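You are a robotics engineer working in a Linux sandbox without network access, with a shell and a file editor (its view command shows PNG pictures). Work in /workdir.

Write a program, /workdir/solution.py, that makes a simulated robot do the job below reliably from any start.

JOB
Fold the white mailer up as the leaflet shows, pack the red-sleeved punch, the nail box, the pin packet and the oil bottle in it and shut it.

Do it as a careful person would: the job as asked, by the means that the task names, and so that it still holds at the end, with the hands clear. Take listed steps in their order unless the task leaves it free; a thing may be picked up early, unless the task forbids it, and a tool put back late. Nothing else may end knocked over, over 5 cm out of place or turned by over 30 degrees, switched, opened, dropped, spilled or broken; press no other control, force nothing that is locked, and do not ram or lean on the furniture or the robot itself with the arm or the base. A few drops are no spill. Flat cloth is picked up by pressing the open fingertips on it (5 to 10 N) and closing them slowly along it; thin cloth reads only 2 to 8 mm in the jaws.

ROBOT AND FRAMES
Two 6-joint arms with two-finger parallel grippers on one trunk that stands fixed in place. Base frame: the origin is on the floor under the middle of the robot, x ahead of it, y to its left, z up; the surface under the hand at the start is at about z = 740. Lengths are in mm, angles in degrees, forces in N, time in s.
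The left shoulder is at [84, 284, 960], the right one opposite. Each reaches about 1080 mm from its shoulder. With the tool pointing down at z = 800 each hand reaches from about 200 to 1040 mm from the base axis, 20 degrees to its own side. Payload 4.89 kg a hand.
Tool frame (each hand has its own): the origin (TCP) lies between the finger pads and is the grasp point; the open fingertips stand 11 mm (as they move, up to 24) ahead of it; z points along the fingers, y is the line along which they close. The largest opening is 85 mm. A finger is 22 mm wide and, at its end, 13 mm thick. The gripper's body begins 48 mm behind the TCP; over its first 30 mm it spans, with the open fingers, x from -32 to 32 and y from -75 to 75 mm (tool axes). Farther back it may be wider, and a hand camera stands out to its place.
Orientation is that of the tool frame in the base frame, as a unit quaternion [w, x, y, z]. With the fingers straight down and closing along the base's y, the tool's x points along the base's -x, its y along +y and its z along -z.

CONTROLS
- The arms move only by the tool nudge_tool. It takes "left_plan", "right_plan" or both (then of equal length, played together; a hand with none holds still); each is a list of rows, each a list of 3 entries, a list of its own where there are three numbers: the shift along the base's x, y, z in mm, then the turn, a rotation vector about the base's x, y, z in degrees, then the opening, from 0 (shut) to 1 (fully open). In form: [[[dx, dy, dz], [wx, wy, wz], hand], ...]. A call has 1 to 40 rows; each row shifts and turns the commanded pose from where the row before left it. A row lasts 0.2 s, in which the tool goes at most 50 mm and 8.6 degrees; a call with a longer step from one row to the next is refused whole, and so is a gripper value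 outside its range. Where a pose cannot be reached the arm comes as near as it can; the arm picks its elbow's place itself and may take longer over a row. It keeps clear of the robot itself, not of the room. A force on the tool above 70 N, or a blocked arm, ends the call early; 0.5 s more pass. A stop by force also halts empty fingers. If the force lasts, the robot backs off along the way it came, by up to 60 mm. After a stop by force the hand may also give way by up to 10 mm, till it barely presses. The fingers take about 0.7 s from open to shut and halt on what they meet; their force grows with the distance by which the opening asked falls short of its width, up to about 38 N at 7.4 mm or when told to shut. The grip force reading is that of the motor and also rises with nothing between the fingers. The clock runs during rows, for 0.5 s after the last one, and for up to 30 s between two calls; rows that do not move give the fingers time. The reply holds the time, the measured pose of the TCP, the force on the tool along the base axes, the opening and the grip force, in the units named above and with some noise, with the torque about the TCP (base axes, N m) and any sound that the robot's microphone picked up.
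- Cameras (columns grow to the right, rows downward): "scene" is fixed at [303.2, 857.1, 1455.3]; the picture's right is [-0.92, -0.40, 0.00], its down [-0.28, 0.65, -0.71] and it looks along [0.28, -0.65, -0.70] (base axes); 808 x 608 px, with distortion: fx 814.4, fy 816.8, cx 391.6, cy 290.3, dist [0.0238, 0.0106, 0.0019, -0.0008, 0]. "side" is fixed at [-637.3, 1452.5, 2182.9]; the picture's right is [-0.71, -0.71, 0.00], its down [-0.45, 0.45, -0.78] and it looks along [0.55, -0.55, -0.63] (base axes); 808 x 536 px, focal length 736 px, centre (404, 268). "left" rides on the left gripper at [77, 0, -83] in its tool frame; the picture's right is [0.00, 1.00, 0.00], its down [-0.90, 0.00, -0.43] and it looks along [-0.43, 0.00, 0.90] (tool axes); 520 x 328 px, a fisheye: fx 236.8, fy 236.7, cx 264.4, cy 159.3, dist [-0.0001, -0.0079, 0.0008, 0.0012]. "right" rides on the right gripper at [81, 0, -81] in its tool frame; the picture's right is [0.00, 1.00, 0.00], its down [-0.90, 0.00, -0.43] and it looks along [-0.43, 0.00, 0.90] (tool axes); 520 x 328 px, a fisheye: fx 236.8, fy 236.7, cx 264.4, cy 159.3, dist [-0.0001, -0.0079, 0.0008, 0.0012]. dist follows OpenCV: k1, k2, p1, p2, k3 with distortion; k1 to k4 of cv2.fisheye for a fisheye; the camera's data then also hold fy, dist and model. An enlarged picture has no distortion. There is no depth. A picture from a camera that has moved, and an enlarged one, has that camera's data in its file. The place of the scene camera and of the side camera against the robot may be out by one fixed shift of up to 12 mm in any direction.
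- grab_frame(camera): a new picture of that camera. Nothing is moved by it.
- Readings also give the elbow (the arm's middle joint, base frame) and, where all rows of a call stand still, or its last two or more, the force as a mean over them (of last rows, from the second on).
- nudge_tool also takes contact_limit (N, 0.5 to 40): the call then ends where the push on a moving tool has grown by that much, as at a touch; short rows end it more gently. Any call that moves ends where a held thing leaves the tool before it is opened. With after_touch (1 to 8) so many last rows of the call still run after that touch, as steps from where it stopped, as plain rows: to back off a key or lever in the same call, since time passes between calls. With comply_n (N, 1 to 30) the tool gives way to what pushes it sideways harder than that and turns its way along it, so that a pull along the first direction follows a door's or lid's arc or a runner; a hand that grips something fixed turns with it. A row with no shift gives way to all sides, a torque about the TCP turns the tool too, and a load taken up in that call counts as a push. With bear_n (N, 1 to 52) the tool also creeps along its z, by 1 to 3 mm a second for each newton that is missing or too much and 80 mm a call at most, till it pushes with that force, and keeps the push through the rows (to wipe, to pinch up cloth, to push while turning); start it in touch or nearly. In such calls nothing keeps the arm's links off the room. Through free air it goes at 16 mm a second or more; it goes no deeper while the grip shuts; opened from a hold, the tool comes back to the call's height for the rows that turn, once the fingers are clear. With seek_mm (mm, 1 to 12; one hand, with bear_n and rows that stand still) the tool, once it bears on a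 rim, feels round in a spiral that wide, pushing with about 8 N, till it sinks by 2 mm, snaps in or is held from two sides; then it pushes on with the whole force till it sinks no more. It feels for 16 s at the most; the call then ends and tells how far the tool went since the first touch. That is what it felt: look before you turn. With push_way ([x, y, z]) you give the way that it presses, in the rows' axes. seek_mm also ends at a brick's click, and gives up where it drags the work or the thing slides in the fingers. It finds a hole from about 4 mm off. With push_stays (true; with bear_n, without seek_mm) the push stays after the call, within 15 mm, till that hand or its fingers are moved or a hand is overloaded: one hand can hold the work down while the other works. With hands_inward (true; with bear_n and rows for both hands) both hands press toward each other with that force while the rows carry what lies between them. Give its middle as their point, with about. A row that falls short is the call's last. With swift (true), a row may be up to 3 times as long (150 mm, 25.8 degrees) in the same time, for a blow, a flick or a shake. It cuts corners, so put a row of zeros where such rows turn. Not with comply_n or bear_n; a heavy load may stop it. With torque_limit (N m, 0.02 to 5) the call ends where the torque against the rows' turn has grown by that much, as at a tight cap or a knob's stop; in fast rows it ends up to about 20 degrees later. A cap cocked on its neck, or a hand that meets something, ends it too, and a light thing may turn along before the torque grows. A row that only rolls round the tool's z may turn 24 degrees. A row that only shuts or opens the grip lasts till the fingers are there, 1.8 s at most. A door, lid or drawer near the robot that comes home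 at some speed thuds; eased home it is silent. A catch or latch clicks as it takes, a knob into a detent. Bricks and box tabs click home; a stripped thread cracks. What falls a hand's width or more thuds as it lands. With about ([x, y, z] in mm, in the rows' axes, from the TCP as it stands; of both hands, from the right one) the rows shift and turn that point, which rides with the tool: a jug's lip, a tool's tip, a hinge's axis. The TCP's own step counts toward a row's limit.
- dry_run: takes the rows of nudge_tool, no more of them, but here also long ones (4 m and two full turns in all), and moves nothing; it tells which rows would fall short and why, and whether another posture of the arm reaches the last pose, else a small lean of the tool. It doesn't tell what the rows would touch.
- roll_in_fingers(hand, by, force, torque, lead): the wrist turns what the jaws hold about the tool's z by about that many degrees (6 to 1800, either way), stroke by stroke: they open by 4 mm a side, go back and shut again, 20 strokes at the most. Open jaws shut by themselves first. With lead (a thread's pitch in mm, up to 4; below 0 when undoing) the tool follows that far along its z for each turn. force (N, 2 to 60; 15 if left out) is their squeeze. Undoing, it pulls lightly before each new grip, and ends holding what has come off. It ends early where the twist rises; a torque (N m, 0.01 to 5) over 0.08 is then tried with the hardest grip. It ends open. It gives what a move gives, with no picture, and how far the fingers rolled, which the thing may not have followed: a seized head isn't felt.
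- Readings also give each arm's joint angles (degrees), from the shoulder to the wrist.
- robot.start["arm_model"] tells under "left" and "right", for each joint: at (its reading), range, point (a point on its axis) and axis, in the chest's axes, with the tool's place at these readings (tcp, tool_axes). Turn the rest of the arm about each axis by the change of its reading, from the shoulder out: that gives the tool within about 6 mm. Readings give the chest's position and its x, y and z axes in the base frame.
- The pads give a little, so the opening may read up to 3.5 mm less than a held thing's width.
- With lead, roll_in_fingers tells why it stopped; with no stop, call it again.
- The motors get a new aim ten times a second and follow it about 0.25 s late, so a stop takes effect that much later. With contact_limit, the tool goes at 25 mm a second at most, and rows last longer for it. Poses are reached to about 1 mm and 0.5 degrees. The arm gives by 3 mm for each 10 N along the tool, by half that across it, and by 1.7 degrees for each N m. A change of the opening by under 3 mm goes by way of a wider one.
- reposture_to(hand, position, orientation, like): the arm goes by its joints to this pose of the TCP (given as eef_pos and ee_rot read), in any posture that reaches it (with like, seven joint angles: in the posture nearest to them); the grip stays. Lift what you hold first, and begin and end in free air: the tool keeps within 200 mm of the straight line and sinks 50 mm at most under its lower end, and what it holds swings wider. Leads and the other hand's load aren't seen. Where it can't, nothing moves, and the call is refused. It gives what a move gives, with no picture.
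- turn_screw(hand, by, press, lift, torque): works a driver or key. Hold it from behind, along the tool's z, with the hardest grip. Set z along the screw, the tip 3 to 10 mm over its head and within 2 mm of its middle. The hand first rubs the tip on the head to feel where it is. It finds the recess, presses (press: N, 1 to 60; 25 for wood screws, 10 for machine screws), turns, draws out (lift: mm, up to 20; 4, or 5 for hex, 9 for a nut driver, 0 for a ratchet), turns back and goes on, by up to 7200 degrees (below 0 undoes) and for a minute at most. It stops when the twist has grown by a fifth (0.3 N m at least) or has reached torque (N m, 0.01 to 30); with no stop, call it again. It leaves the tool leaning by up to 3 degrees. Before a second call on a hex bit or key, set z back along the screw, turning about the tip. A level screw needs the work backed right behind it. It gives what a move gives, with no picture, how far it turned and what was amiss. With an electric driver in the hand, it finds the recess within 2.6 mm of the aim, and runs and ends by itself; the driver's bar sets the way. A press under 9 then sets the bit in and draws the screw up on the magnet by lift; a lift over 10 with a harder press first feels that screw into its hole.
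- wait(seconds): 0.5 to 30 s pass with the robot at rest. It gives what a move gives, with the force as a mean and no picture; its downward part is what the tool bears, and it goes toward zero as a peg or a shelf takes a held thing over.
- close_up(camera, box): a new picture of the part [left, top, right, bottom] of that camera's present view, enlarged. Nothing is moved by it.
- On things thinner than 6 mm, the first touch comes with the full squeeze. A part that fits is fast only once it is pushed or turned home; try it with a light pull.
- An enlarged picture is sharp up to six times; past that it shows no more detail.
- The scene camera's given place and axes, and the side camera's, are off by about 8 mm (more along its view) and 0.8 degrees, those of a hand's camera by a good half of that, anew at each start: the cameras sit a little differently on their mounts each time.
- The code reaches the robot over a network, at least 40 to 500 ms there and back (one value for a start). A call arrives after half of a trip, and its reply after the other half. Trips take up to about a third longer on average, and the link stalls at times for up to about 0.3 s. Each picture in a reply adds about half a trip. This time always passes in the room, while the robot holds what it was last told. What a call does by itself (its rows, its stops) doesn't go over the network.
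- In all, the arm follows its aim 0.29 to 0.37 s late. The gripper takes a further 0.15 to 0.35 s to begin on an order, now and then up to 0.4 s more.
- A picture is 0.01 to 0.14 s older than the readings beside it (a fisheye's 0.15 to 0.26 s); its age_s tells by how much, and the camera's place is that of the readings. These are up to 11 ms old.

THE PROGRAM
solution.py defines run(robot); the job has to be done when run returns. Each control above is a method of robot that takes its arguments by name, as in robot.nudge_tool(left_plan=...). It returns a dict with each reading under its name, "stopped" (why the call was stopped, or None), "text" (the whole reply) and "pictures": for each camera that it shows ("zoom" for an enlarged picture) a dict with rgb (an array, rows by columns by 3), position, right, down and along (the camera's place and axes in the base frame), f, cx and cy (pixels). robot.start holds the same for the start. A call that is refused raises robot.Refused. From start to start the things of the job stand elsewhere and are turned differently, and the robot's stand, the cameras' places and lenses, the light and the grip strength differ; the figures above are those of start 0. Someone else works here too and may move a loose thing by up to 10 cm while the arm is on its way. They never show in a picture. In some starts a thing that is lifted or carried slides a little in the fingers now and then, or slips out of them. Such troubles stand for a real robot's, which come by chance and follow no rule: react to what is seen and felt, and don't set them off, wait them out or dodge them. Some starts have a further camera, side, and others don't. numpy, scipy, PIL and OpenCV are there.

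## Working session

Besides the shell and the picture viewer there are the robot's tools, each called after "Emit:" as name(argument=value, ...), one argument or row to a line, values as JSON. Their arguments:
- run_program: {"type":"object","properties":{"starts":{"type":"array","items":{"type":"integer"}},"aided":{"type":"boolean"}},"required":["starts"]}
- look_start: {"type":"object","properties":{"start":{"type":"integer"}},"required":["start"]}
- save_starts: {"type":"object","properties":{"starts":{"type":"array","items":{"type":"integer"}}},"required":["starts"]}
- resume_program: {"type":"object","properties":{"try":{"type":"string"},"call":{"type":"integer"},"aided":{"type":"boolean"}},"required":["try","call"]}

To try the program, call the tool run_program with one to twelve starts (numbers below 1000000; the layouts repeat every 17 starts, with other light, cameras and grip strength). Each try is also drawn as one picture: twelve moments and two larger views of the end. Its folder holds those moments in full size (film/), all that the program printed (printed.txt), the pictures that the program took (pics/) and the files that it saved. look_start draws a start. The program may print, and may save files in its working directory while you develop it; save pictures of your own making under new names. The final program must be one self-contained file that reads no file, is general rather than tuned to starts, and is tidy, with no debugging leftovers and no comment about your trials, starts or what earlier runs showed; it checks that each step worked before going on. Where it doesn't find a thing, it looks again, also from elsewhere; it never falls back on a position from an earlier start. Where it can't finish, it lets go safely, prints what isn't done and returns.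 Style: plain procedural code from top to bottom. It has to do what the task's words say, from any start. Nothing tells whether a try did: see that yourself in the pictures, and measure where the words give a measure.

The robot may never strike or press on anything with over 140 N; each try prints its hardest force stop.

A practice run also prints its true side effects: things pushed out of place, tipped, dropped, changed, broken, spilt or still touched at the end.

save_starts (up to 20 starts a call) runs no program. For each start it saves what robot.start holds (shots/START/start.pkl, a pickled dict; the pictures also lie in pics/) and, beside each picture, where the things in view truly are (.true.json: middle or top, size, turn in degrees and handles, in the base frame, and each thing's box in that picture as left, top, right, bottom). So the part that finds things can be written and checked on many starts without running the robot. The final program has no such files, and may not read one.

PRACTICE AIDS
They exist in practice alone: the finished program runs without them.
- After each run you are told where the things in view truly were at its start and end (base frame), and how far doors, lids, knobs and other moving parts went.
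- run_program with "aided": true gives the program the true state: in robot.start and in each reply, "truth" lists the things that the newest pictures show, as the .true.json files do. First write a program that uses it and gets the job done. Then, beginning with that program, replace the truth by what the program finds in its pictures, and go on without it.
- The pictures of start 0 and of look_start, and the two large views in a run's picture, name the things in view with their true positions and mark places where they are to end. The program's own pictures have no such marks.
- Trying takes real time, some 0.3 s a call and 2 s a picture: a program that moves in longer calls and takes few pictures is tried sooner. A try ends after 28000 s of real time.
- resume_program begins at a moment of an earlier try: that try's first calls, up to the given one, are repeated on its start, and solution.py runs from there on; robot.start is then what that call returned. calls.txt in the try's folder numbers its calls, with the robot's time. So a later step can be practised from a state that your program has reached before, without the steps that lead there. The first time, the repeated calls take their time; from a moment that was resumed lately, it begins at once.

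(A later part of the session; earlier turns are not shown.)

```bash
cd /workdir; cat > solution.py <<'EOF'
import numpy as np
from PIL import Image
def run(robot):
    print(robot.start.keys())
    print(robot.start.get('arm_model'))
    for t in robot.start.get('truth',[]): print(t)
    boxes=[[0,150,180,290],[140,130,320,280],[0,270,200,420],[150,230,350,400],[0,380,200,540],[340,210,720,440]]
    for i,b in enumerate(boxes):
        r=robot.close_up(camera='scene',box=b)
        print(r['text']); print({k:(v if k!='rgb' else v.shape) for k,v in r['pictures']['zoom'].items()})
EOF
python3 - <<'EOF'
import json,glob
for i in (1,7,10,15):
    T={}
    for f in glob.glob(f'shots/{i}/pics/*.true.json'):
        for t in json.load(open(f))['things']: T[t['name']]=t
    print(i)
    for n,t in T.items():
        if 'mailer' in n: print('  ',{k:v for k,v in t.items() if k not in('box','moves')})
EOF
```

```text
1
   {'name': 'white mailer', 'centre': [602.0, 94.0, 746.0], 'size': [216.0, 118.0, 3.0], 'yaw': -121.0, 'tilt': 3, 'foot_top_z': [741.0, 751.0]}
   {'name': 'white mailer inside', 'top': [606.0, 92.0, 748.0], 'size': [172.0, 91.0], 'yaw': -121.0}
   {'name': 'white mailer right inner wall', 'centre': [497.0, -83.0, 746.0], 'handles': [[485.0, -102.0, 745.0]], 'axis': [-0.86, 0.51, -0.06], 'pivot': [512.0, -58.0, 746.0], 'now': 0.2, 'shut_open': [90.0, 0.0]}
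   {'name': 'white mailer right back ear', 'centre': [611.0, -64.0, 750.0], 'handles': [[597.0, -80.0, 750.0]], 'axis': [-0.86, 0.51, -0.01], 'pivot': [626.0, -43.0, 750.0], 'now': -0.0, 'shut_open': [90.0, 0.0]}
   {'name': 'white mailer right wall top', 'centre': [514.0, -55.0, 746.0], 'axis': [-0.86, 0.51, -0.06], 'pivot': [516.0, -52.0, 746.0], 'now': 0.1, 'shut_open': [90.0, 0.0]}
   {'name': 'white mailer right outer wall', 'centre': [531.0, -26.0, 746.0], 'axis': [-0.86, 0.51, -0.06], 'pivot': [547.0, 1.0, 746.0], 'now': -0.7, 'shut_open': [90.0, 0.0]}
   {'name': 'white mailer right lid wing', 'centre': [694.0, -100.0, 750.0], 'handles': [[694.0, -125.0, 749.0]], 'axis': [-0.86, 0.51, 0.02], 'pivot': [704.0, -80.0, 750.0], 'now': -0.0, 'shut_open': [90.0, 0.0]}
   {'name': 'white mailer right front ear', 'centre': [460.0, 26.0, 742.0], 'handles': [[452.0, 6.0, 743.0]], 'axis': [-0.86, 0.51, -0.02], 'pivot': [471.0, 50.0, 742.0], 'now': 0.5, 'shut_open': [90.0, 0.0]}
   {'name': 'white mailer back wall', 'centre': [679.0, 48.0, 750.0], 'axis': [-0.51, -0.86, 0.0], 'pivot': [653.0, 64.0, 750.0], 'now': -2.8, 'shut_open': [90.0, 0.0]}
   {'name': 'white mailer left front ear', 'centre': [594.0, 251.0, 742.0], 'handles': [[608.0, 267.0, 742.0]], 'axis': [0.86, -0.51, 0.02], 'pivot': [579.0, 230.0, 742.0], 'now': 0.3, 'shut_open': [90.0, 0.0]}
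7
   {'name': 'white mailer', 'centre': [715.0, -142.0, 749.0], 'size': [216.0, 118.0, 3.0], 'yaw': -27.0, 'tilt': 4, 'foot_top_z': [740.0, 758.0]}
   {'name': 'white mailer inside', 'top': [717.0, -138.0, 750.0], 'size': [172.0, 91.0], 'yaw': -27.0}
   {'name': 'white mailer front wall', 'centre': [674.0, -221.0, 749.0], 'axis': [-0.89, 0.46, -0.06], 'pivot': [688.0, -194.0, 749.0], 'now': 0.0, 'shut_open': [90.0, 0.0]}
   {'name': 'white mailer right front ear', 'centre': [791.0, -280.0, 758.0], 'handles': [[811.0, -286.0, 759.0]], 'axis': [-0.46, -0.89, 0.0], 'pivot': [767.0, -270.0, 756.0], 'now': -0.0, 'shut_open': [90.0, 0.0]}
   {'name': 'white mailer left front ear', 'centre': [558.0, -160.0, 742.0], 'handles': [[541.0, -147.0, 742.0]], 'axis': [0.46, 0.89, 0.0], 'pivot': [580.0, -174.0, 742.0], 'now': 2.9, 'shut_open': [90.0, 0.0]}
   {'name': 'white mailer right outer wall', 'centre': [838.0, -206.0, 757.0], 'axis': [-0.46, -0.89, 0.0], 'pivot': [811.0, -191.0, 756.0], 'now': -1.2, 'shut_open': [90.0, 0.0]}
   {'name': 'white mailer right wall top', 'centre': [868.0, -221.0, 759.0], 'axis': [-0.46, -0.89, 0.0], 'pivot': [865.0, -219.0, 759.0], 'now': -0.0, 'shut_open': [90.0, 0.0]}
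   {'name': 'white mailer right inner wall', 'centre': [898.0, -236.0, 760.0], 'handles': [[918.0, -246.0, 761.0]], 'axis': [-0.46, -0.89, 0.0], 'pivot': [871.0, -222.0, 759.0], 'now': -0.0, 'shut_open': [90.0, 0.0]}
   {'name': 'white mailer left outer wall', 'centre': [591.0, -78.0, 742.0], 'axis': [0.46, 0.89, 0.0], 'pivot': [619.0, -93.0, 742.0], 'now': 3.4, 'shut_open': [90.0, 0.0]}
   {'name': 'white mailer left lid wing', 'centre': [690.0, 71.0, 742.0], 'handles': [[677.0, 92.0, 742.0]], 'axis': [0.46, 0.89, -0.01], 'pivot': [709.0, 59.0, 742.0], 'now': 3.6, 'shut_open': [90.0, 0.0]}
10
   {'name': 'white mailer', 'centre': [650.0, -16.0, 743.0], 'size': [216.0, 118.0, 3.0], 'yaw': -44.0, 'tilt': 1, 'foot_top_z': [740.0, 746.0]}
   {'name': 'white mailer inside', 'top': [653.0, -13.0, 745.0], 'size': [172.0, 91.0], 'yaw': -44.0}
   {'name': 'white mailer right front ear', 'centre': [682.0, -171.0, 745.0], 'handles': [[700.0, -182.0, 745.0]], 'axis': [-0.7, -0.72, 0.0], 'pivot': [662.0, -154.0, 745.0], 'now': -0.0, 'shut_open': [90.0, 0.0]}
   {'name': 'white mailer right wall top', 'centre': [774.0, -137.0, 744.0], 'axis': [-0.7, -0.72, 0.0], 'pivot': [771.0, -134.0, 744.0], 'now': -0.5, 'shut_open': [90.0, 0.0]}
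   {'name': 'white mailer right inner wall', 'centre': [798.0, -160.0, 743.0], 'handles': [[814.0, -176.0, 743.0]], 'axis': [-0.7, -0.72, 0.0], 'pivot': [776.0, -139.0, 744.0], 'now': -0.1, 'shut_open': [90.0, 0.0]}
   {'name': 'white mailer right outer wall', 'centre': [750.0, -113.0, 744.0], 'axis': [-0.7, -0.72, 0.0], 'pivot': [728.0, -92.0, 745.0], 'now': -1.5, 'shut_open': [90.0, 0.0]}
   {'name': 'white mailer front wall', 'centre': [588.0, -80.0, 743.0], 'axis': [-0.72, 0.7, -0.01], 'pivot': [609.0, -58.0, 743.0], 'now': 0.1, 'shut_open': [90.0, 0.0]}
   {'name': 'white mailer right back ear', 'centre': [805.0, -44.0, 745.0], 'handles': [[818.0, -62.0, 745.0]], 'axis': [-0.7, -0.72, 0.0], 'pivot': [788.0, -25.0, 745.0], 'now': -0.3, 'shut_open': [90.0, 0.0]}
   {'name': 'white mailer left lid wing', 'centre': [689.0, 195.0, 742.0], 'handles': [[682.0, 219.0, 742.0]], 'axis': [0.7, 0.72, 0.01], 'pivot': [703.0, 177.0, 743.0], 'now': -0.0, 'shut_open': [90.0, 0.0]}
   {'name': 'white mailer back wall', 'centre': [713.0, 48.0, 743.0], 'axis': [0.72, -0.7, 0.01], 'pivot': [691.0, 26.0, 743.0], 'now': 0.2, 'shut_open': [90.0, 0.0]}
15
   {'name': 'white mailer', 'centre': [673.0, -43.0, 743.0], 'size': [216.0, 118.0, 3.0], 'yaw': -116.0, 'tilt': 2, 'foot_top_z': [740.0, 746.0]}
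   {'name': 'white mailer inside', 'top': [676.0, -45.0, 745.0], 'size': [172.0, 91.0], 'yaw': -116.0}
   {'name': 'white mailer right inner wall', 'centre': [581.0, -228.0, 743.0], 'handles': [[571.0, -248.0, 743.0]], 'axis': [-0.9, 0.44, -0.03], 'pivot': [595.0, -201.0, 743.0], 'now': -0.0, 'shut_open': [90.0, 0.0]}
   {'name': 'white mailer left inner wall', 'centre': [764.0, 142.0, 744.0], 'handles': [[774.0, 162.0, 744.0]], 'axis': [0.9, -0.44, 0.03], 'pivot': [751.0, 115.0, 743.0], 'now': 0.9, 'shut_open': [90.0, 0.0]}
   {'name': 'white mailer right wall top', 'centre': [596.0, -198.0, 743.0], 'axis': [-0.9, 0.44, -0.03], 'pivot': [598.0, -195.0, 743.0], 'now': -0.1, 'shut_open': [90.0, 0.0]}
   {'name': 'white mailer left wall top', 'centre': [750.0, 112.0, 743.0], 'axis': [0.9, -0.44, 0.03], 'pivot': [748.0, 109.0, 743.0], 'now': -0.0, 'shut_open': [90.0, 0.0]}
   {'name': 'white mailer left front ear', 'centre': [652.0, 114.0, 742.0], 'handles': [[665.0, 130.0, 742.0]], 'axis': [0.9, -0.44, 0.0], 'pivot': [638.0, 91.0, 742.0], 'now': 0.3, 'shut_open': [90.0, 0.0]}
   {'name': 'white mailer right outer wall', 'centre': [611.0, -168.0, 743.0], 'axis': [-0.9, 0.44, -0.03], 'pivot': [625.0, -140.0, 743.0], 'now': -0.0, 'shut_open': [90.0, 0.0]}
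   {'name': 'white mailer left outer wall', 'centre': [734.0, 82.0, 743.0], 'axis': [0.9, -0.44, 0.03], 'pivot': [721.0, 54.0, 743.0], 'now': -0.0, 'shut_open': [90.0, 0.0]}
   {'name': 'white mailer right back ear', 'centre': [693.0, -200.0, 745.0], 'handles': [[681.0, -217.0, 745.0]], 'axis': [-0.9, 0.44, 0.0], 'pivot': [707.0, -177.0, 745.0], 'now': -0.0, 'shut_open': [90.0, 0.0]}
   {'name': 'white mailer right front ear', 'centre': [536.0, -121.0, 742.0], 'handles': [[530.0, -142.0, 742.0]], 'axis': [-0.9, 0.44, 0.0], 'pivot': [545.0, -97.0, 742.0], 'now': 0.1, 'shut_open': [90.0, 0.0]}
```

Emit:
run_program(
  starts=[9],
  aided=true,
)

```text
start 9: the program ran to its end; ended at 4 s after 6 calls; force stops 0; side effects: none; picture: runs/002_start9/film.png
truly, at the start (base frame, mm): white mailer middle [771.0, -9.0, 741.0], turned 92.0 degrees; red-sleeved punch middle [738.0, -389.0, 762.0], turned 136.0 degrees; white mailer inside top [767.0, -9.0, 743.0], turned 92.0 degrees; nail box middle [563.0, 348.0, 751.0], turned 82.0 degrees; pin packet middle [558.0, 196.0, 749.0], turned -115.0 degrees; oil bottle middle [663.0, 365.0, 749.0], turned -120.0 degrees; white mailer left back ear middle [687.0, -143.0, 741.0], turned to 0.0 degrees (shut 90.0, open 0.0); white mailer left lid wing middle [597.0, -135.0, 741.0], turned to 0.0 degrees (shut 90.0, open 0.0); white mailer left inner wall middle [778.0, -215.0, 741.0], turned to 0.0 degrees (shut 90.0, open 0.0); white mailer left wall top middle [777.0, -182.0, 741.0], turned to 0.0 degrees (shut 90.0, open 0.0); white mailer left outer wall middle [776.0, -148.0, 741.0], turned to -0.0 degrees (shut 90.0, open 0.0); punch rest middle [737.0, -390.0, 745.0], turned 136.0 degrees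; white mailer back wall middle [681.0, -12.0, 741.0], turned to -0.0 degrees (shut 90.0, open 0.0); white mailer lid middle [593.0, -15.0, 741.0], turned to -0.0 degrees (shut 90.0, open 0.0); white mailer left front ear middle [864.0, -137.0, 741.0], turned to -0.0 degrees (shut 90.0, open 0.0); white mailer right inner wall middle [763.0, 197.0, 741.0], turned to 0.0 degrees (shut 90.0, open 0.0)
truly, at the end (base frame, mm): white mailer middle [771.0, -9.0, 741.0], turned 92.0 degrees; red-sleeved punch middle [738.0, -389.0, 762.0], turned 136.0 degrees; white mailer inside top [767.0, -9.0, 743.0], turned 92.0 degrees; nail box middle [563.0, 348.0, 751.0], turned 82.0 degrees; pin packet middle [558.0, 196.0, 749.0], turned -115.0 degrees; oil bottle middle [663.0, 365.0, 749.0], turned -120.0 degrees; white mailer left back ear middle [687.0, -143.0, 741.0], turned to 0.0 degrees (shut 90.0, open 0.0); white mailer left lid wing middle [597.0, -135.0, 741.0], turned to 0.0 degrees (shut 90.0, open 0.0); white mailer left inner wall middle [778.0, -215.0, 741.0], turned to 0.0 degrees (shut 90.0, open 0.0); white mailer left wall top middle [777.0, -182.0, 741.0], turned to 0.0 degrees (shut 90.0, open 0.0); white mailer left outer wall middle [776.0, -148.0, 741.0], turned to -0.0 degrees (shut 90.0, open 0.0); punch rest middle [737.0, -390.0, 745.0], turned 136.0 degrees; white mailer back wall middle [681.0, -12.0, 741.0], turned to -0.0 degrees (shut 90.0, open 0.0); white mailer lid middle [593.0, -15.0, 741.0], turned to -0.0 degrees (shut 90.0, open 0.0); white mailer left front ear middle [864.0, -137.0, 741.0], turned to -0.0 degrees (shut 90.0, open 0.0); white mailer right inner wall middle [763.0, 197.0, 741.0], turned to 0.0 degrees (shut 90.0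, open 0.0)
truly, parts that move: white mailer left back ear turns from 90 (shut) to 0 (open) degrees: 0 at the start, 0 to 0 on the way, 0 at the end; white mailer left lid wing turns from 90 (shut) to 0 (open) degrees: 0 at the start, 0 to 0 on the way, 0 at the end; white mailer left inner wall turns from 90 (shut) to 0 (open) degrees: 0 at the start, 0 to 0 on the way, 0 at the end; white mailer left wall top turns from 90 (shut) to 0 (open) degrees: 0 at the start, 0 to 0 on the way, 0 at the end; white mailer left outer wall turns from 90 (shut) to 0 (open) degrees: -0 at the start, -0 to -0 on the way, -0 at the end; white mailer back wall turns from 90 (shut) to 0 (open) degrees: -0 at the start, -0 to -0 on the way, -0 at the end; white mailer lid turns from 90 (shut) to 0 (open) degrees: -0 at the start, -0 to -0 on the way, -0 at the end; white mailer left front ear turns from 90 (shut) to 0 (open) degrees: -0 at the start, -0 to -0 on the way, -0 at the end
741.0], 'now': -0.0, 'shut_open': [90.0, 0.0]}
{'name': 'white mailer lid', 'centre': [593.0, -15.0, 741.0], 'moves': 'turns', 'axis': [-0.04, 1.0, 0.0], 'pivot': [651.0, -13.0, 741.0], 'now': -0.0, 'shut_open': [90.0, 0.0]}
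{'name': 'white mailer left front ear', 'centre': [864.0, -137.0, 741.0], 'handles': [[860.0, -158.0, 741.0]], 'moves': 'turns', 'axis': [-1.0, -0.04, 0.0], 'pivot': [865.0, -110.0, 741.0], 'now': -0.0, 'shut_open': [90.0, 0.0]}
{'name': 'white mailer right inner wall', 'centre': [763.0, 197.0, 741.0], 'handles': [[762.0, 219.0, 741.0]], 'moves': 'turns', 'axis': [1.0, 0.04, 0.0], 'pivot': [764.0, 167.0, 741.0], 'now': 0.0, 'shut_open': [90.0, 0.0]}
4.37 times; it has an f, cx and cy of its own
{'position': array([ 177.1,  839.1, 1415.7]), 'right': array([-0.7282, -0.6853,  0.    ]), 'down': array([-0.3732,  0.3966, -0.8387]), 'along': array([ 0.5748, -0.6108, -0.5446]), 'f': 3666.5, 'cx': 1715.8, 'cy': 611.0, 'age_s': 0.05, 'rgb': (609, 808, 3)}
4.07 times; it has an f, cx and cy of its own
{'position': array([ 177.1,  839.1, 1415.7]), 'right': array([-0.7282, -0.6853,  0.    ]), 'down': array([-0.3732,  0.3966, -0.8387]), 'along': array([ 0.5748, -0.6108, -0.5446]), 'f': 3416.6, 'cx': 1060.6, 'cy': 651.0, 'age_s': 0.031, 'rgb': (609, 808, 3)}
4.08 times; it has an f, cx and cy of its own
{'position': array([ 177.1,  839.1, 1415.7]), 'right': array([-0.7282, -0.6853,  0.    ]), 'down': array([-0.3732,  0.3966, -0.8387]), 'along': array([ 0.5748, -0.6108, -0.5446]), 'f': 3422.4, 'cx': 1587.2, 'cy': 83.4, 'age_s': 0.038, 'rgb': (609, 808, 3)}
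3.60 times; it has an f, cx and cy of its own
{'position': array([ 177.1,  839.1, 1415.7]), 'right': array([-0.7282, -0.6853,  0.    ]), 'down': array([-0.3732,  0.3966, -0.8387]), 'along': array([ 0.5748, -0.6108, -0.5446]), 'f': 3017.2, 'cx': 911.9, 'cy': 216.3, 'age_s': 0.025, 'rgb': (609, 808, 3)}
3.83 times; it has an f, cx and cy of its own
{'position': array([ 177.1,  839.1, 1415.7]), 'right': array([-0.7282, -0.6853,  0.    ]), 'down': array([-0.3732,  0.3966, -0.8387]), 'along': array([ 0.5748, -0.6108, -0.5446]), 'f': 3212.0, 'cx': 1513.2, 'cy': -338.9, 'age_s': 0.032, 'rgb': (609, 808, 3)}
2.13 times; it has an f, cx and cy of its own
{'position': array([ 177.1,  839.1, 1415.7]), 'right': array([-0.7282, -0.6853,  0.    ]), 'down': array([-0.3732,  0.3966, -0.8387]), 'along': array([ 0.5748, -0.6108, -0.5446]), 'f': 1787.5, 'cx': 110.0, 'cy': 231.2, 'age_s': 0.026, 'rgb': (609, 808, 3)}
```

```bash
cd /workdir; ls -R runs/002_start9; head -c 4000 runs/002_start9/printed.txt; python3 -c "
from PIL import Image
import glob
fs=sorted(glob.glob('runs/002_start9/pics/*zoom*.png'))
W=Image.new('RGB',(3*808,2*609))
for j,f in enumerate(fs): W.paste(Image.open(f),((j%3)*808,(j//3)*609))
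W.resize((2000,1005)).save('v/leaf.png')"
```

```text
runs/002_start9:
calls.txt
film
film.png
pics
printed.txt
solution.py

runs/002_start9/film:
00_0s.png
01_0s.png
02_0s.png
03_0s.png
04_0s.png
05_0s.png
06_4s.png
07_4s.png
08_4s.png
09_4s.png
10_4s.png
11_4s.png

runs/002_start9/pics:
000_left.json
000_left.png
000_right.json
000_right.png
000_scene.json
000_scene.png
000_side.json
000_side.png
001_zoom.json
001_zoom.png
002_zoom.json
002_zoom.png
003_zoom.json
003_zoom.png
004_zoom.json
004_zoom.png
005_zoom.json
005_zoom.png
006_zoom.json
006_zoom.png
dict_keys(['stopped', 'text', 't', 'left_eef_pos', 'left_ee_rot', 'left_contact_force', 'left_ft_torque', 'left_width', 'left_grasp_force', 'left_joint angles', 'left_elbow', 'right_eef_pos', 'right_ee_rot', 'right_contact_force', 'right_ft_torque', 'right_width', 'right_grasp_force', 'right_joint angles', 'right_elbow', 'chest position', 'chest axes', 'truth', 'pictures', 'arm_model'])
{'left': {'at': [0.1, 15.9, 0.0, 83.38, 99.28, 90.0, 0.1], 'range': [[-170.0, 170.0], [-95.0, 112.0], [0.0, 0.0], [2.0, 164.0], [-66.0, 273.0], [-170.0, 170.0], [-175.0, 175.0]], 'point': [[60.0, 420.0, 0.0], [59.8, 282.0, 0.0], [59.8, 282.0, 0.0], [176.4, 412.8, 408.7], [563.3, 412.1, 345.5], [563.1, 285.1, 345.5], [663.1, 284.9, 245.5]], 'axis': [[0.0, 0.0, -1.0], [0.0018, 1.0, 0.0], [0.0, 0.0, 0.0], [0.0018, 1.0, 0.0], [-0.0018, -1.0, 0.0], [1.0, -0.0018, -0.0001], [0.0001, 0.0001, 1.0]], 'slides': [False, False, False, False, False, False, False], 'tcp': [663.1, 284.9, 103.5], 'tool_axes': [[-1.0, 0.0001, 0.0001], [0.0001, 1.0, -0.0001], [-0.0001, -0.0001, -1.0]]}, 'right': {'at': [5.17, 18.14, 0.0, 91.48, 109.62, 90.0, 5.17], 'range': [[-170.0, 170.0], [-95.0, 112.0], [0.0, 0.0], [2.0, 164.0], [-66.0, 273.0], [-170.0, 170.0], [-175.0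, 175.0]], 'point': [[60.0, -420.0, 0.0], [47.6, -282.6, 0.0], [47.6, -282.6, 0.0], [191.2, -401.1, 403.9], [558.9, -367.8, 272.2], [547.5, -241.3, 272.2], [647.0, -232.3, 172.2]], 'axis': [[0.0, 0.0, 1.0], [-0.0902, 0.9959, 0.0], [0.0, 0.0, 0.0], [-0.0902, 0.9959, 0.0], [0.0902, -0.9959, 0.0], [-0.9959, -0.0902, 0.0001], [-0.0001, 0.0, -1.0]], 'slides': [False, False, False, False, False, False, False], 'tcp': [647.0, -232.3, 30.2], 'tool_axes': [[-1.0, -0.0001, 0.0001], [-0.0001, 1.0, 0.0], [-0.0001, 0.0, -1.0]]}}
{'name': 'white mailer', 'centre': [771.0, -9.0, 741.0], 'size': [216.0, 118.0, 3.0], 'yaw': 92.0, 'tilt': 0, 'foot_top_z': [740.0, 743.0]}
{'name': 'red-sleeved punch', 'centre': [738.0, -389.0, 762.0], 'size': [150.0, 32.0, 32.0], 'yaw': 136.0, 'tilt': 4, 'foot_top_z': [745.0, 779.0]}
{'name': 'white mailer inside', 'top': [767.0, -9.0, 743.0], 'size': [172.0, 91.0], 'yaw': 92.0}
{'name': 'nail box', 'centre': [563.0, 348.0, 751.0], 'size': [70.0, 42.0, 22.0], 'yaw': 82.0, 'tilt': 0, 'foot_top_z': [740.0, 762.0]}
{'name': 'pin packet', 'centre': [558.0, 196.0, 749.0], 'size': [55.0, 36.0, 18.0], 'yaw': -115.0, 'tilt': 0, 'foot_top_z': [740.0, 758.0]}
{'name': 'oil bottle', 'centre': [663.0, 365.0, 749.0], 'size': [72.0, 32.0, 18.0], 'yaw': -120.0, 'tilt': 0, 'foot_top_z': [740.0, 758.0]}
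{'name': 'white mailer left back ear', 'centre': [687.0, -143.0, 741.0], 'handles': [[692.0, -164.0, 741.0]], 'moves': 'turns', 'axis': [-1.0, -0.04, 0.0], 'pivot': [684.0, -117.0, 741.0], 'now': 0.0, 'shut_open': [90.0, 0.0]}
{'name': 'white mailer left lid wing', 'centre': [597.0, -135.0, 741.0], 'handles': [[585.0, -157.0, 741.0]], 'moves': 'turns', 'axis': [-1.0, -0.04, 0.0], 'pivot': [598.0, -112.0, 741.0], 'now': 0.0, 'shut_open': [90.0, 0.0]}
{'name': 'white mailer left inner wall', 'centre': [778.0, -215.0, 741.0], 'handles': [[779.0, -237.0, 741.0]], 'moves': 'turns', 'axis': [-1.0, -0.04, 0.0], 'pivot': [777.0, -185.0, 741.0], 'now': 0.0, 'shut_open': [90.0, 0.0]}
{'name': 'white mailer left wall top', 'centre': [777.0, -182.0, 741.0], 'moves': 'turns', 'axis': [-1.0, -0.04, 0.0], 'pivot': [777.0, -178.0, 741.0], 'now': 0.0, 'shut_open': [90.0, 0.0]}
{'name': 'white mailer left outer wall', 'centre': [776.0, -148.0, 741.0], 'moves': 'turns', 'axis': [-1.0, -0.04, 0.0], 'pivot': [775.0, -117.0, 741.0], 'now': -0.0, 'shut_open': [90.0, 0.0]}
{'name': 'punch rest', 'centre': [737.0, -390.0, 745.0], 'size': [170.0, 48.0, 10.0], 'yaw': 136.0, 'tilt': 0, 'foot_top_z': [740.0, 750.0]}
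{'name': 'white mailer back wall', 'centre': [681.0, -12.0, 741.0], 'moves': 'turns', 'axis': [-0.04, 1.0, 0.0], 'pivot': [712.0, -11.0, 741.0], 'now': -0.0, 'shut_open': [90.0, 0.0]}
{'name': 'white mailer lid', 'centre': [593.0,
```

View /workdir/v/leaf.png

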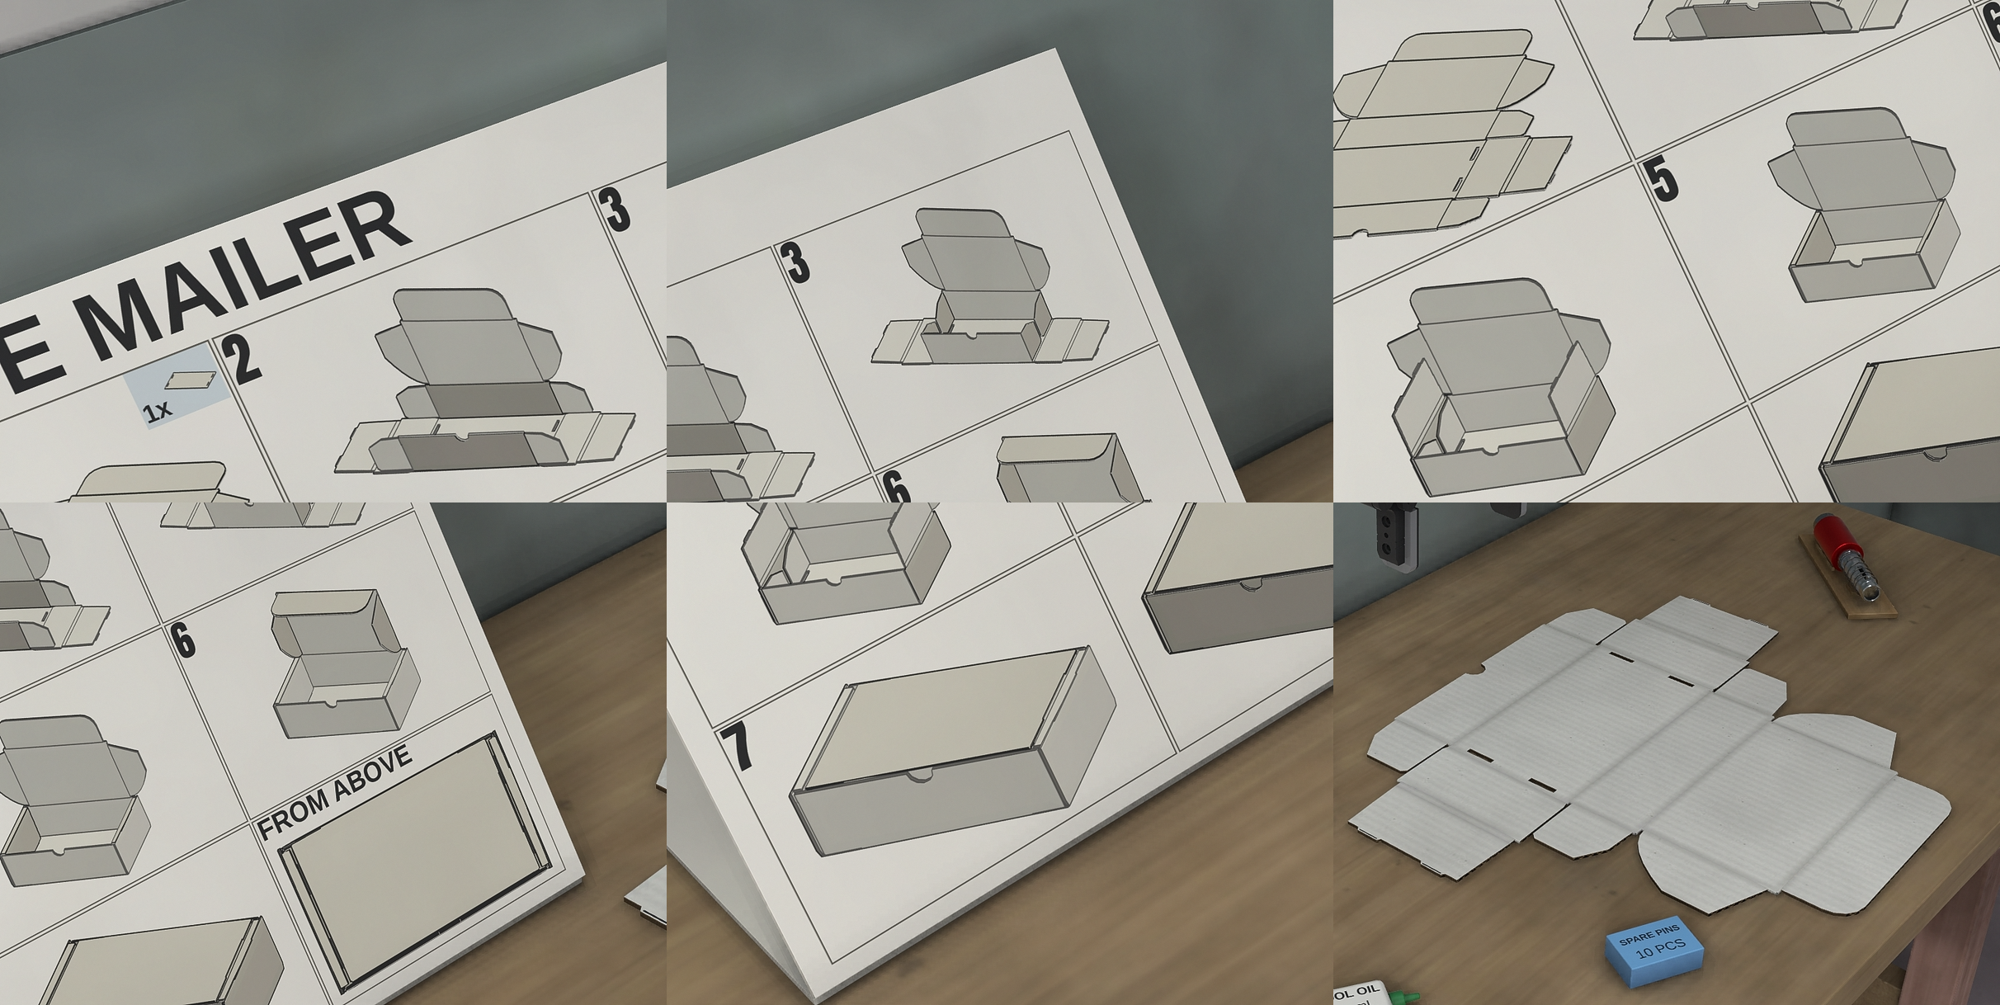

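```bash
cd /workdir; mkdir -p tools; cat > tools/cam.py <<'EOF'
import numpy as np, json, cv2, glob, pickle
from PIL import Image
def load(p):
    c=json.load(open(p.replace('.png','.json')))
    c={k:(np.array(v,float) if isinstance(v,list) else v) for k,v in c.items()}
    c['rgb']=np.array(Image.open(p).convert('RGB'))
    return c
def project(c,P):
    P=np.asarray(P,float); d=P-c['position']
    x=d@c['right']; y=d@c['down']; z=d@c['along']
    f=c['f']; fy=c.get('fy',f); m=c.get('model')
    if m=='fisheye':
        r=np.hypot(x,y)+1e-9; th=np.arctan2(r,z); k=c['dist']; t2=th*th
        td=th*(1+t2*(k[0]+t2*(k[1]+t2*(k[2]+t2*k[3]))))
        a=x/r*td; b=y/r*td
    else:
        z=np.maximum(z,1e-3); a=x/z; b=y/z
        if 'dist' in c:
            k1,k2,p1,p2,k3=c['dist']; r2=np.minimum(a*a+b*b,2); s=1+r2*(k1+r2*(k2+r2*k3))
            a,b=a*s+2*p1*a*b+p2*(r2+2*a*a), b*s+p1*(r2+2*b*b)+2*p2*a*b
    return np.stack([a*f+c['cx'],b*fy+c['cy']],-1)
def rect(c,o,u,v,ur,vr,res):
    U,V=np.meshgrid(np.arange(ur[0],ur[1],res),np.arange(vr[1],vr[0],-res))
    P=np.array(o)+U[...,None]*np.array(u)+V[...,None]*np.array(v)
    q=project(c,P).astype(np.float32)
    return cv2.remap(c['rgb'],q[...,0],q[...,1],cv2.INTER_CUBIC)
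def truth(i):
    T={}
    for f in glob.glob(f'/workdir/shots/{i}/pics/*.true.json'):
        for t in json.load(open(f))['things']: T[t['name']]=t
    return T
EOF
python3 - <<'EOF'
import sys; sys.path.insert(0,'tools')
from cam import *
W=Image.new('RGB',(6*330,3*470))
for i in range(17):
    c=load(f'shots/{i}/pics/000_scene.png')
    im=rect(c,[0,0,740],[1,0,0],[0,1,0],(200,1190),(-750,660),3).copy()
    for x in range(200,1200,100): cv2.line(im,((x-200)//3,460),((x-200)//3,470),(255,255,0))
    cv2.putText(im,str(i),(5,20),0,0.7,(0,255,255),2)
    W.paste(Image.fromarray(im),((i%6)*330,(i//6)*470))
W.save('v/top.png')
EOF
```

```text
(no output)
```

View /workdir/v/top.png

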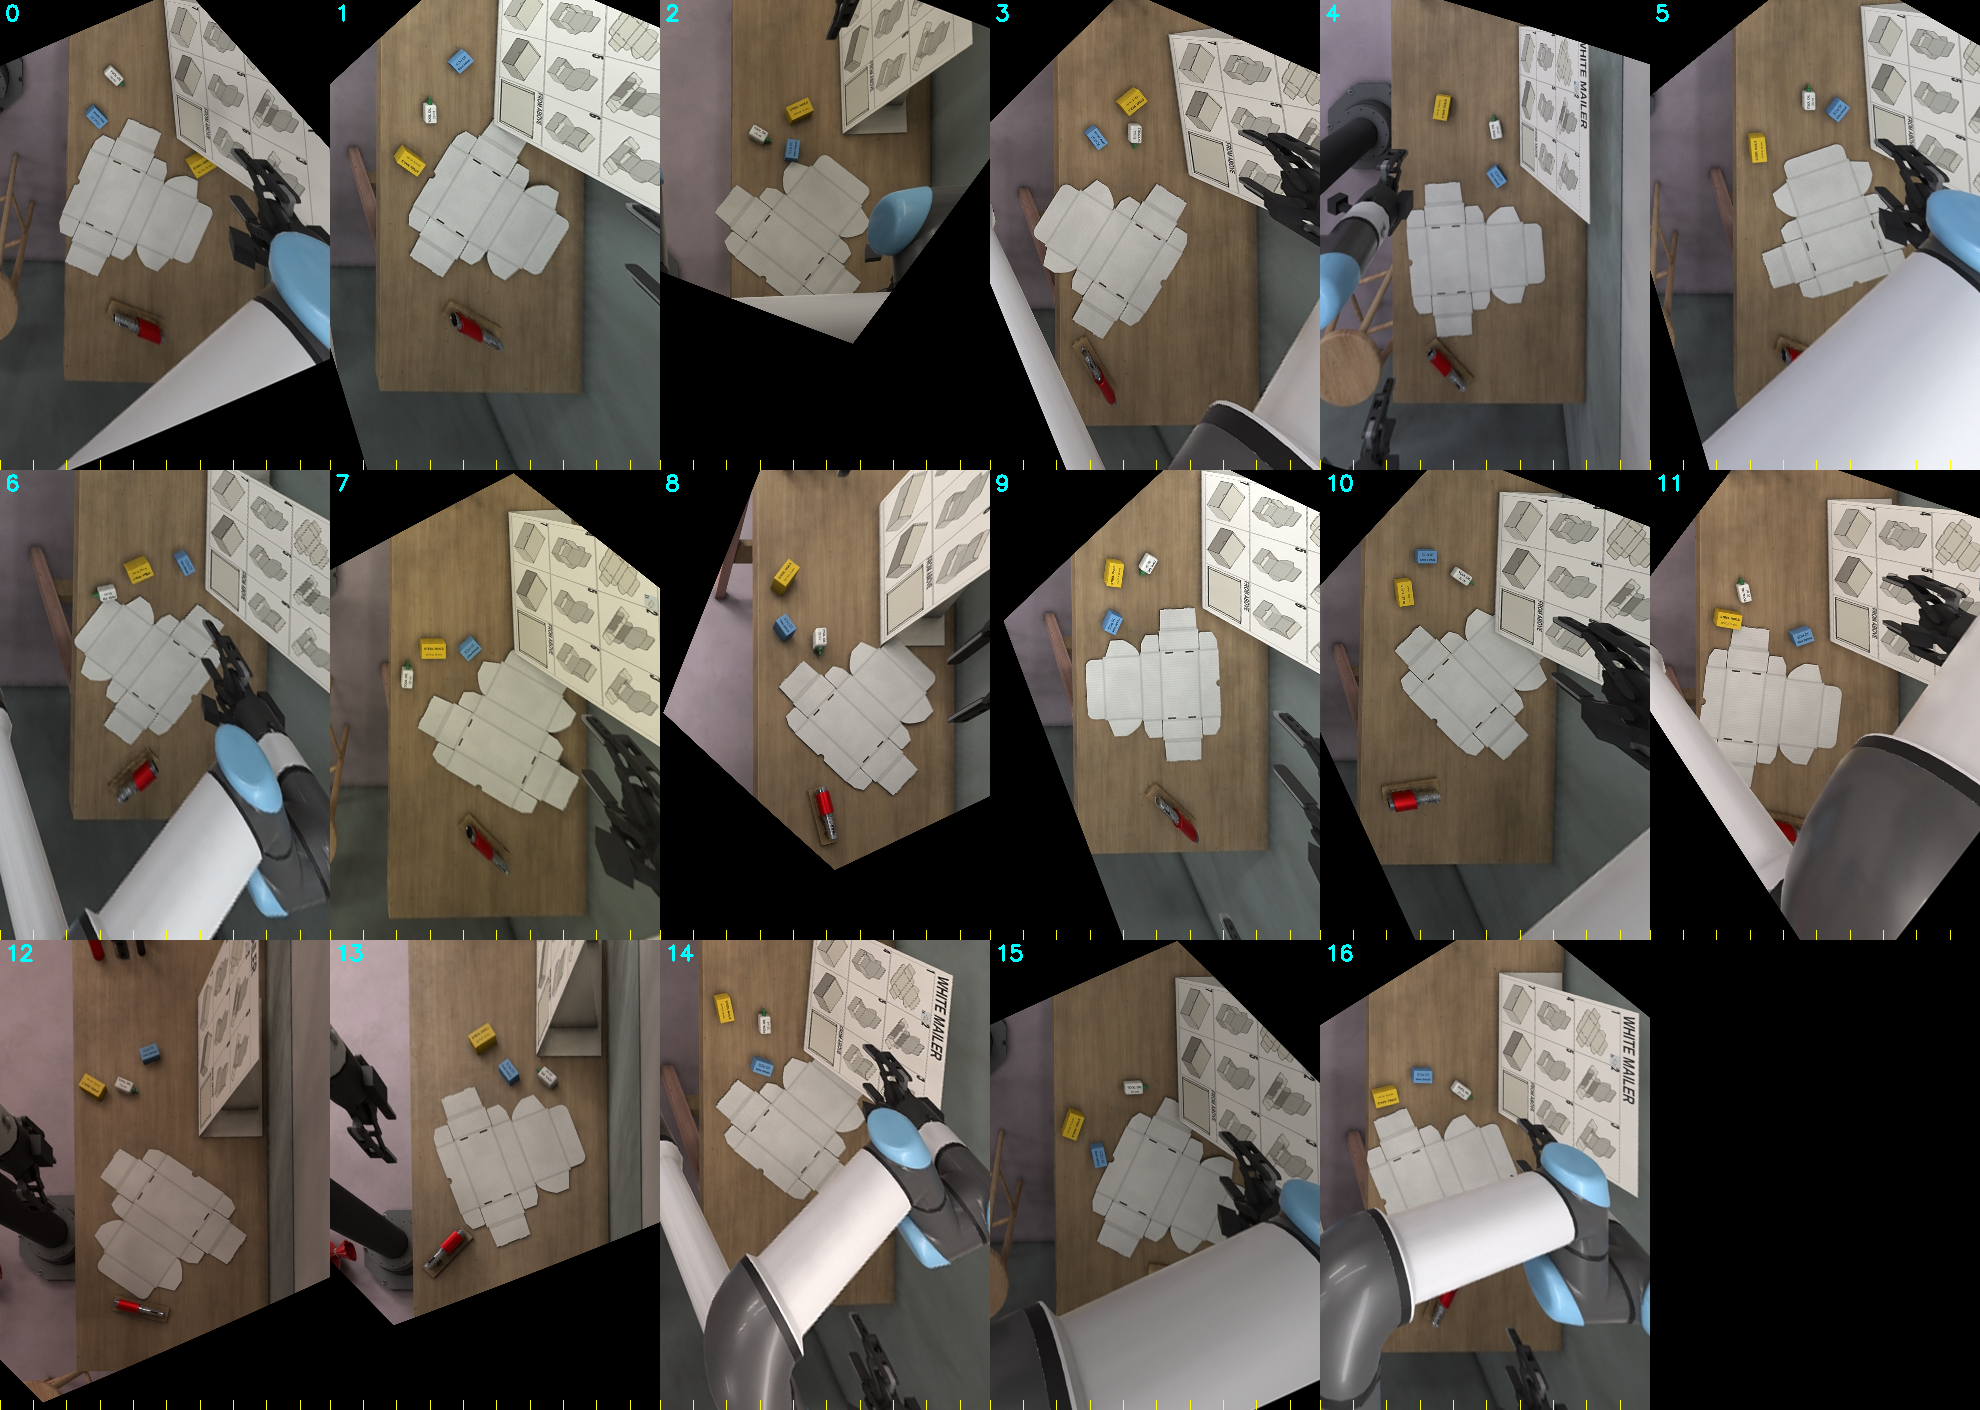

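```bash
cd /workdir; python3 - <<'EOF'
import sys; sys.path.insert(0,'tools')
from cam import *
c=load('runs/002_start9/pics/006_zoom.png')
a=np.radians(92.1); u=np.array([np.cos(a),np.sin(a),0]); v=np.array([-np.sin(a),np.cos(a),0])
im=rect(c,[771,-9,743],u,v,(-270,270),(-150,330),0.4).copy()
for x in range(-260,270,20):
    X=int((x+270)/.4); cv2.line(im,(X,0),(X,12),(255,255,0)); cv2.putText(im,str(x),(X-14,26),0,.4,(255,255,0))
    for y in range(-140,330,20): cv2.circle(im,(X,int((330-y)/.4)),1,(255,0,0),-1)
for y in range(-140,330,20):
    Y=int((330-y)/.4); cv2.putText(im,str(y),(2,Y+4),0,.4,(255,255,0))
Image.fromarray(im).save('v/blank.png')
# hinge geometry from truth
import collections
D=collections.defaultdict(list)
for i in range(17):
    T=truth(i); m=T['white mailer']
    if m['tilt']: continue
    o=np.array(m['centre'])
    ps=[t for n,t in T.items() if 'pivot' in t]
    a=np.radians(m['yaw']); R=np.array([[np.cos(a),np.sin(a),0],[-np.sin(a),np.cos(a),0],[0,0,1]])
    for t in ps:
        f=np.array([-1,1,1]) if 'left' in t['name'] else 1
        n=t['name'].replace('white mailer ','').replace('left ','').replace('right ','')
        D[n].append(np.concatenate([f*(R@(np.array(t[k])-o)) for k in('pivot','centre')]+[f*(R@(np.array(t['handles'][0])-o)) if 'handles' in t else np.zeros(3)]))
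for n,l in D.items(): print(n,len(l),np.round(np.mean(l,0),1))
EOF
```

```text
back ear 11 [1.049e+02 9.020e+01 1.000e-01 1.311e+02 8.800e+01 1.000e-01 1.519e+02
 8.430e+01 0.000e+00]
lid wing 12 [ 96.8 175.8   0.2 119.4 178.3   0.2 140.8 190.7   0.2]
outer wall 16 [ 1.083e+02 -0.000e+00  0.000e+00  1.390e+02 -1.000e-01  0.000e+00
  0.000e+00  0.000e+00  0.000e+00]
wall top 14 [ 1.691e+02 -3.000e-01  0.000e+00  1.726e+02 -1.000e-01  0.000e+00
  0.000e+00  0.000e+00  0.000e+00]
lid 5 [  0.  120.    0.   -0.  177.4   0.    0.    0.    0. ]
back wall 10 [ 0.1 58.9  0.  -0.1 89.8  0.   0.   0.   0. ]
inner wall 17 [ 1.759e+02 -2.000e-01  0.000e+00  2.061e+02 -2.000e-01  0.000e+00
  2.283e+02 -1.000e-01  0.000e+00]
front ear 15 [ 1.046e+02 -9.040e+01  1.000e-01  1.310e+02 -8.840e+01  1.000e-01
  1.517e+02 -8.440e+01  1.000e-01]
front wall 7 [  0.2 -59.    0.    0.3 -89.2   0.    0.    0.    0. ]
tuck flap 2 [ -1.  235.    0.   -1.1 261.4   0.   -1.2 280.6   0. ]
```

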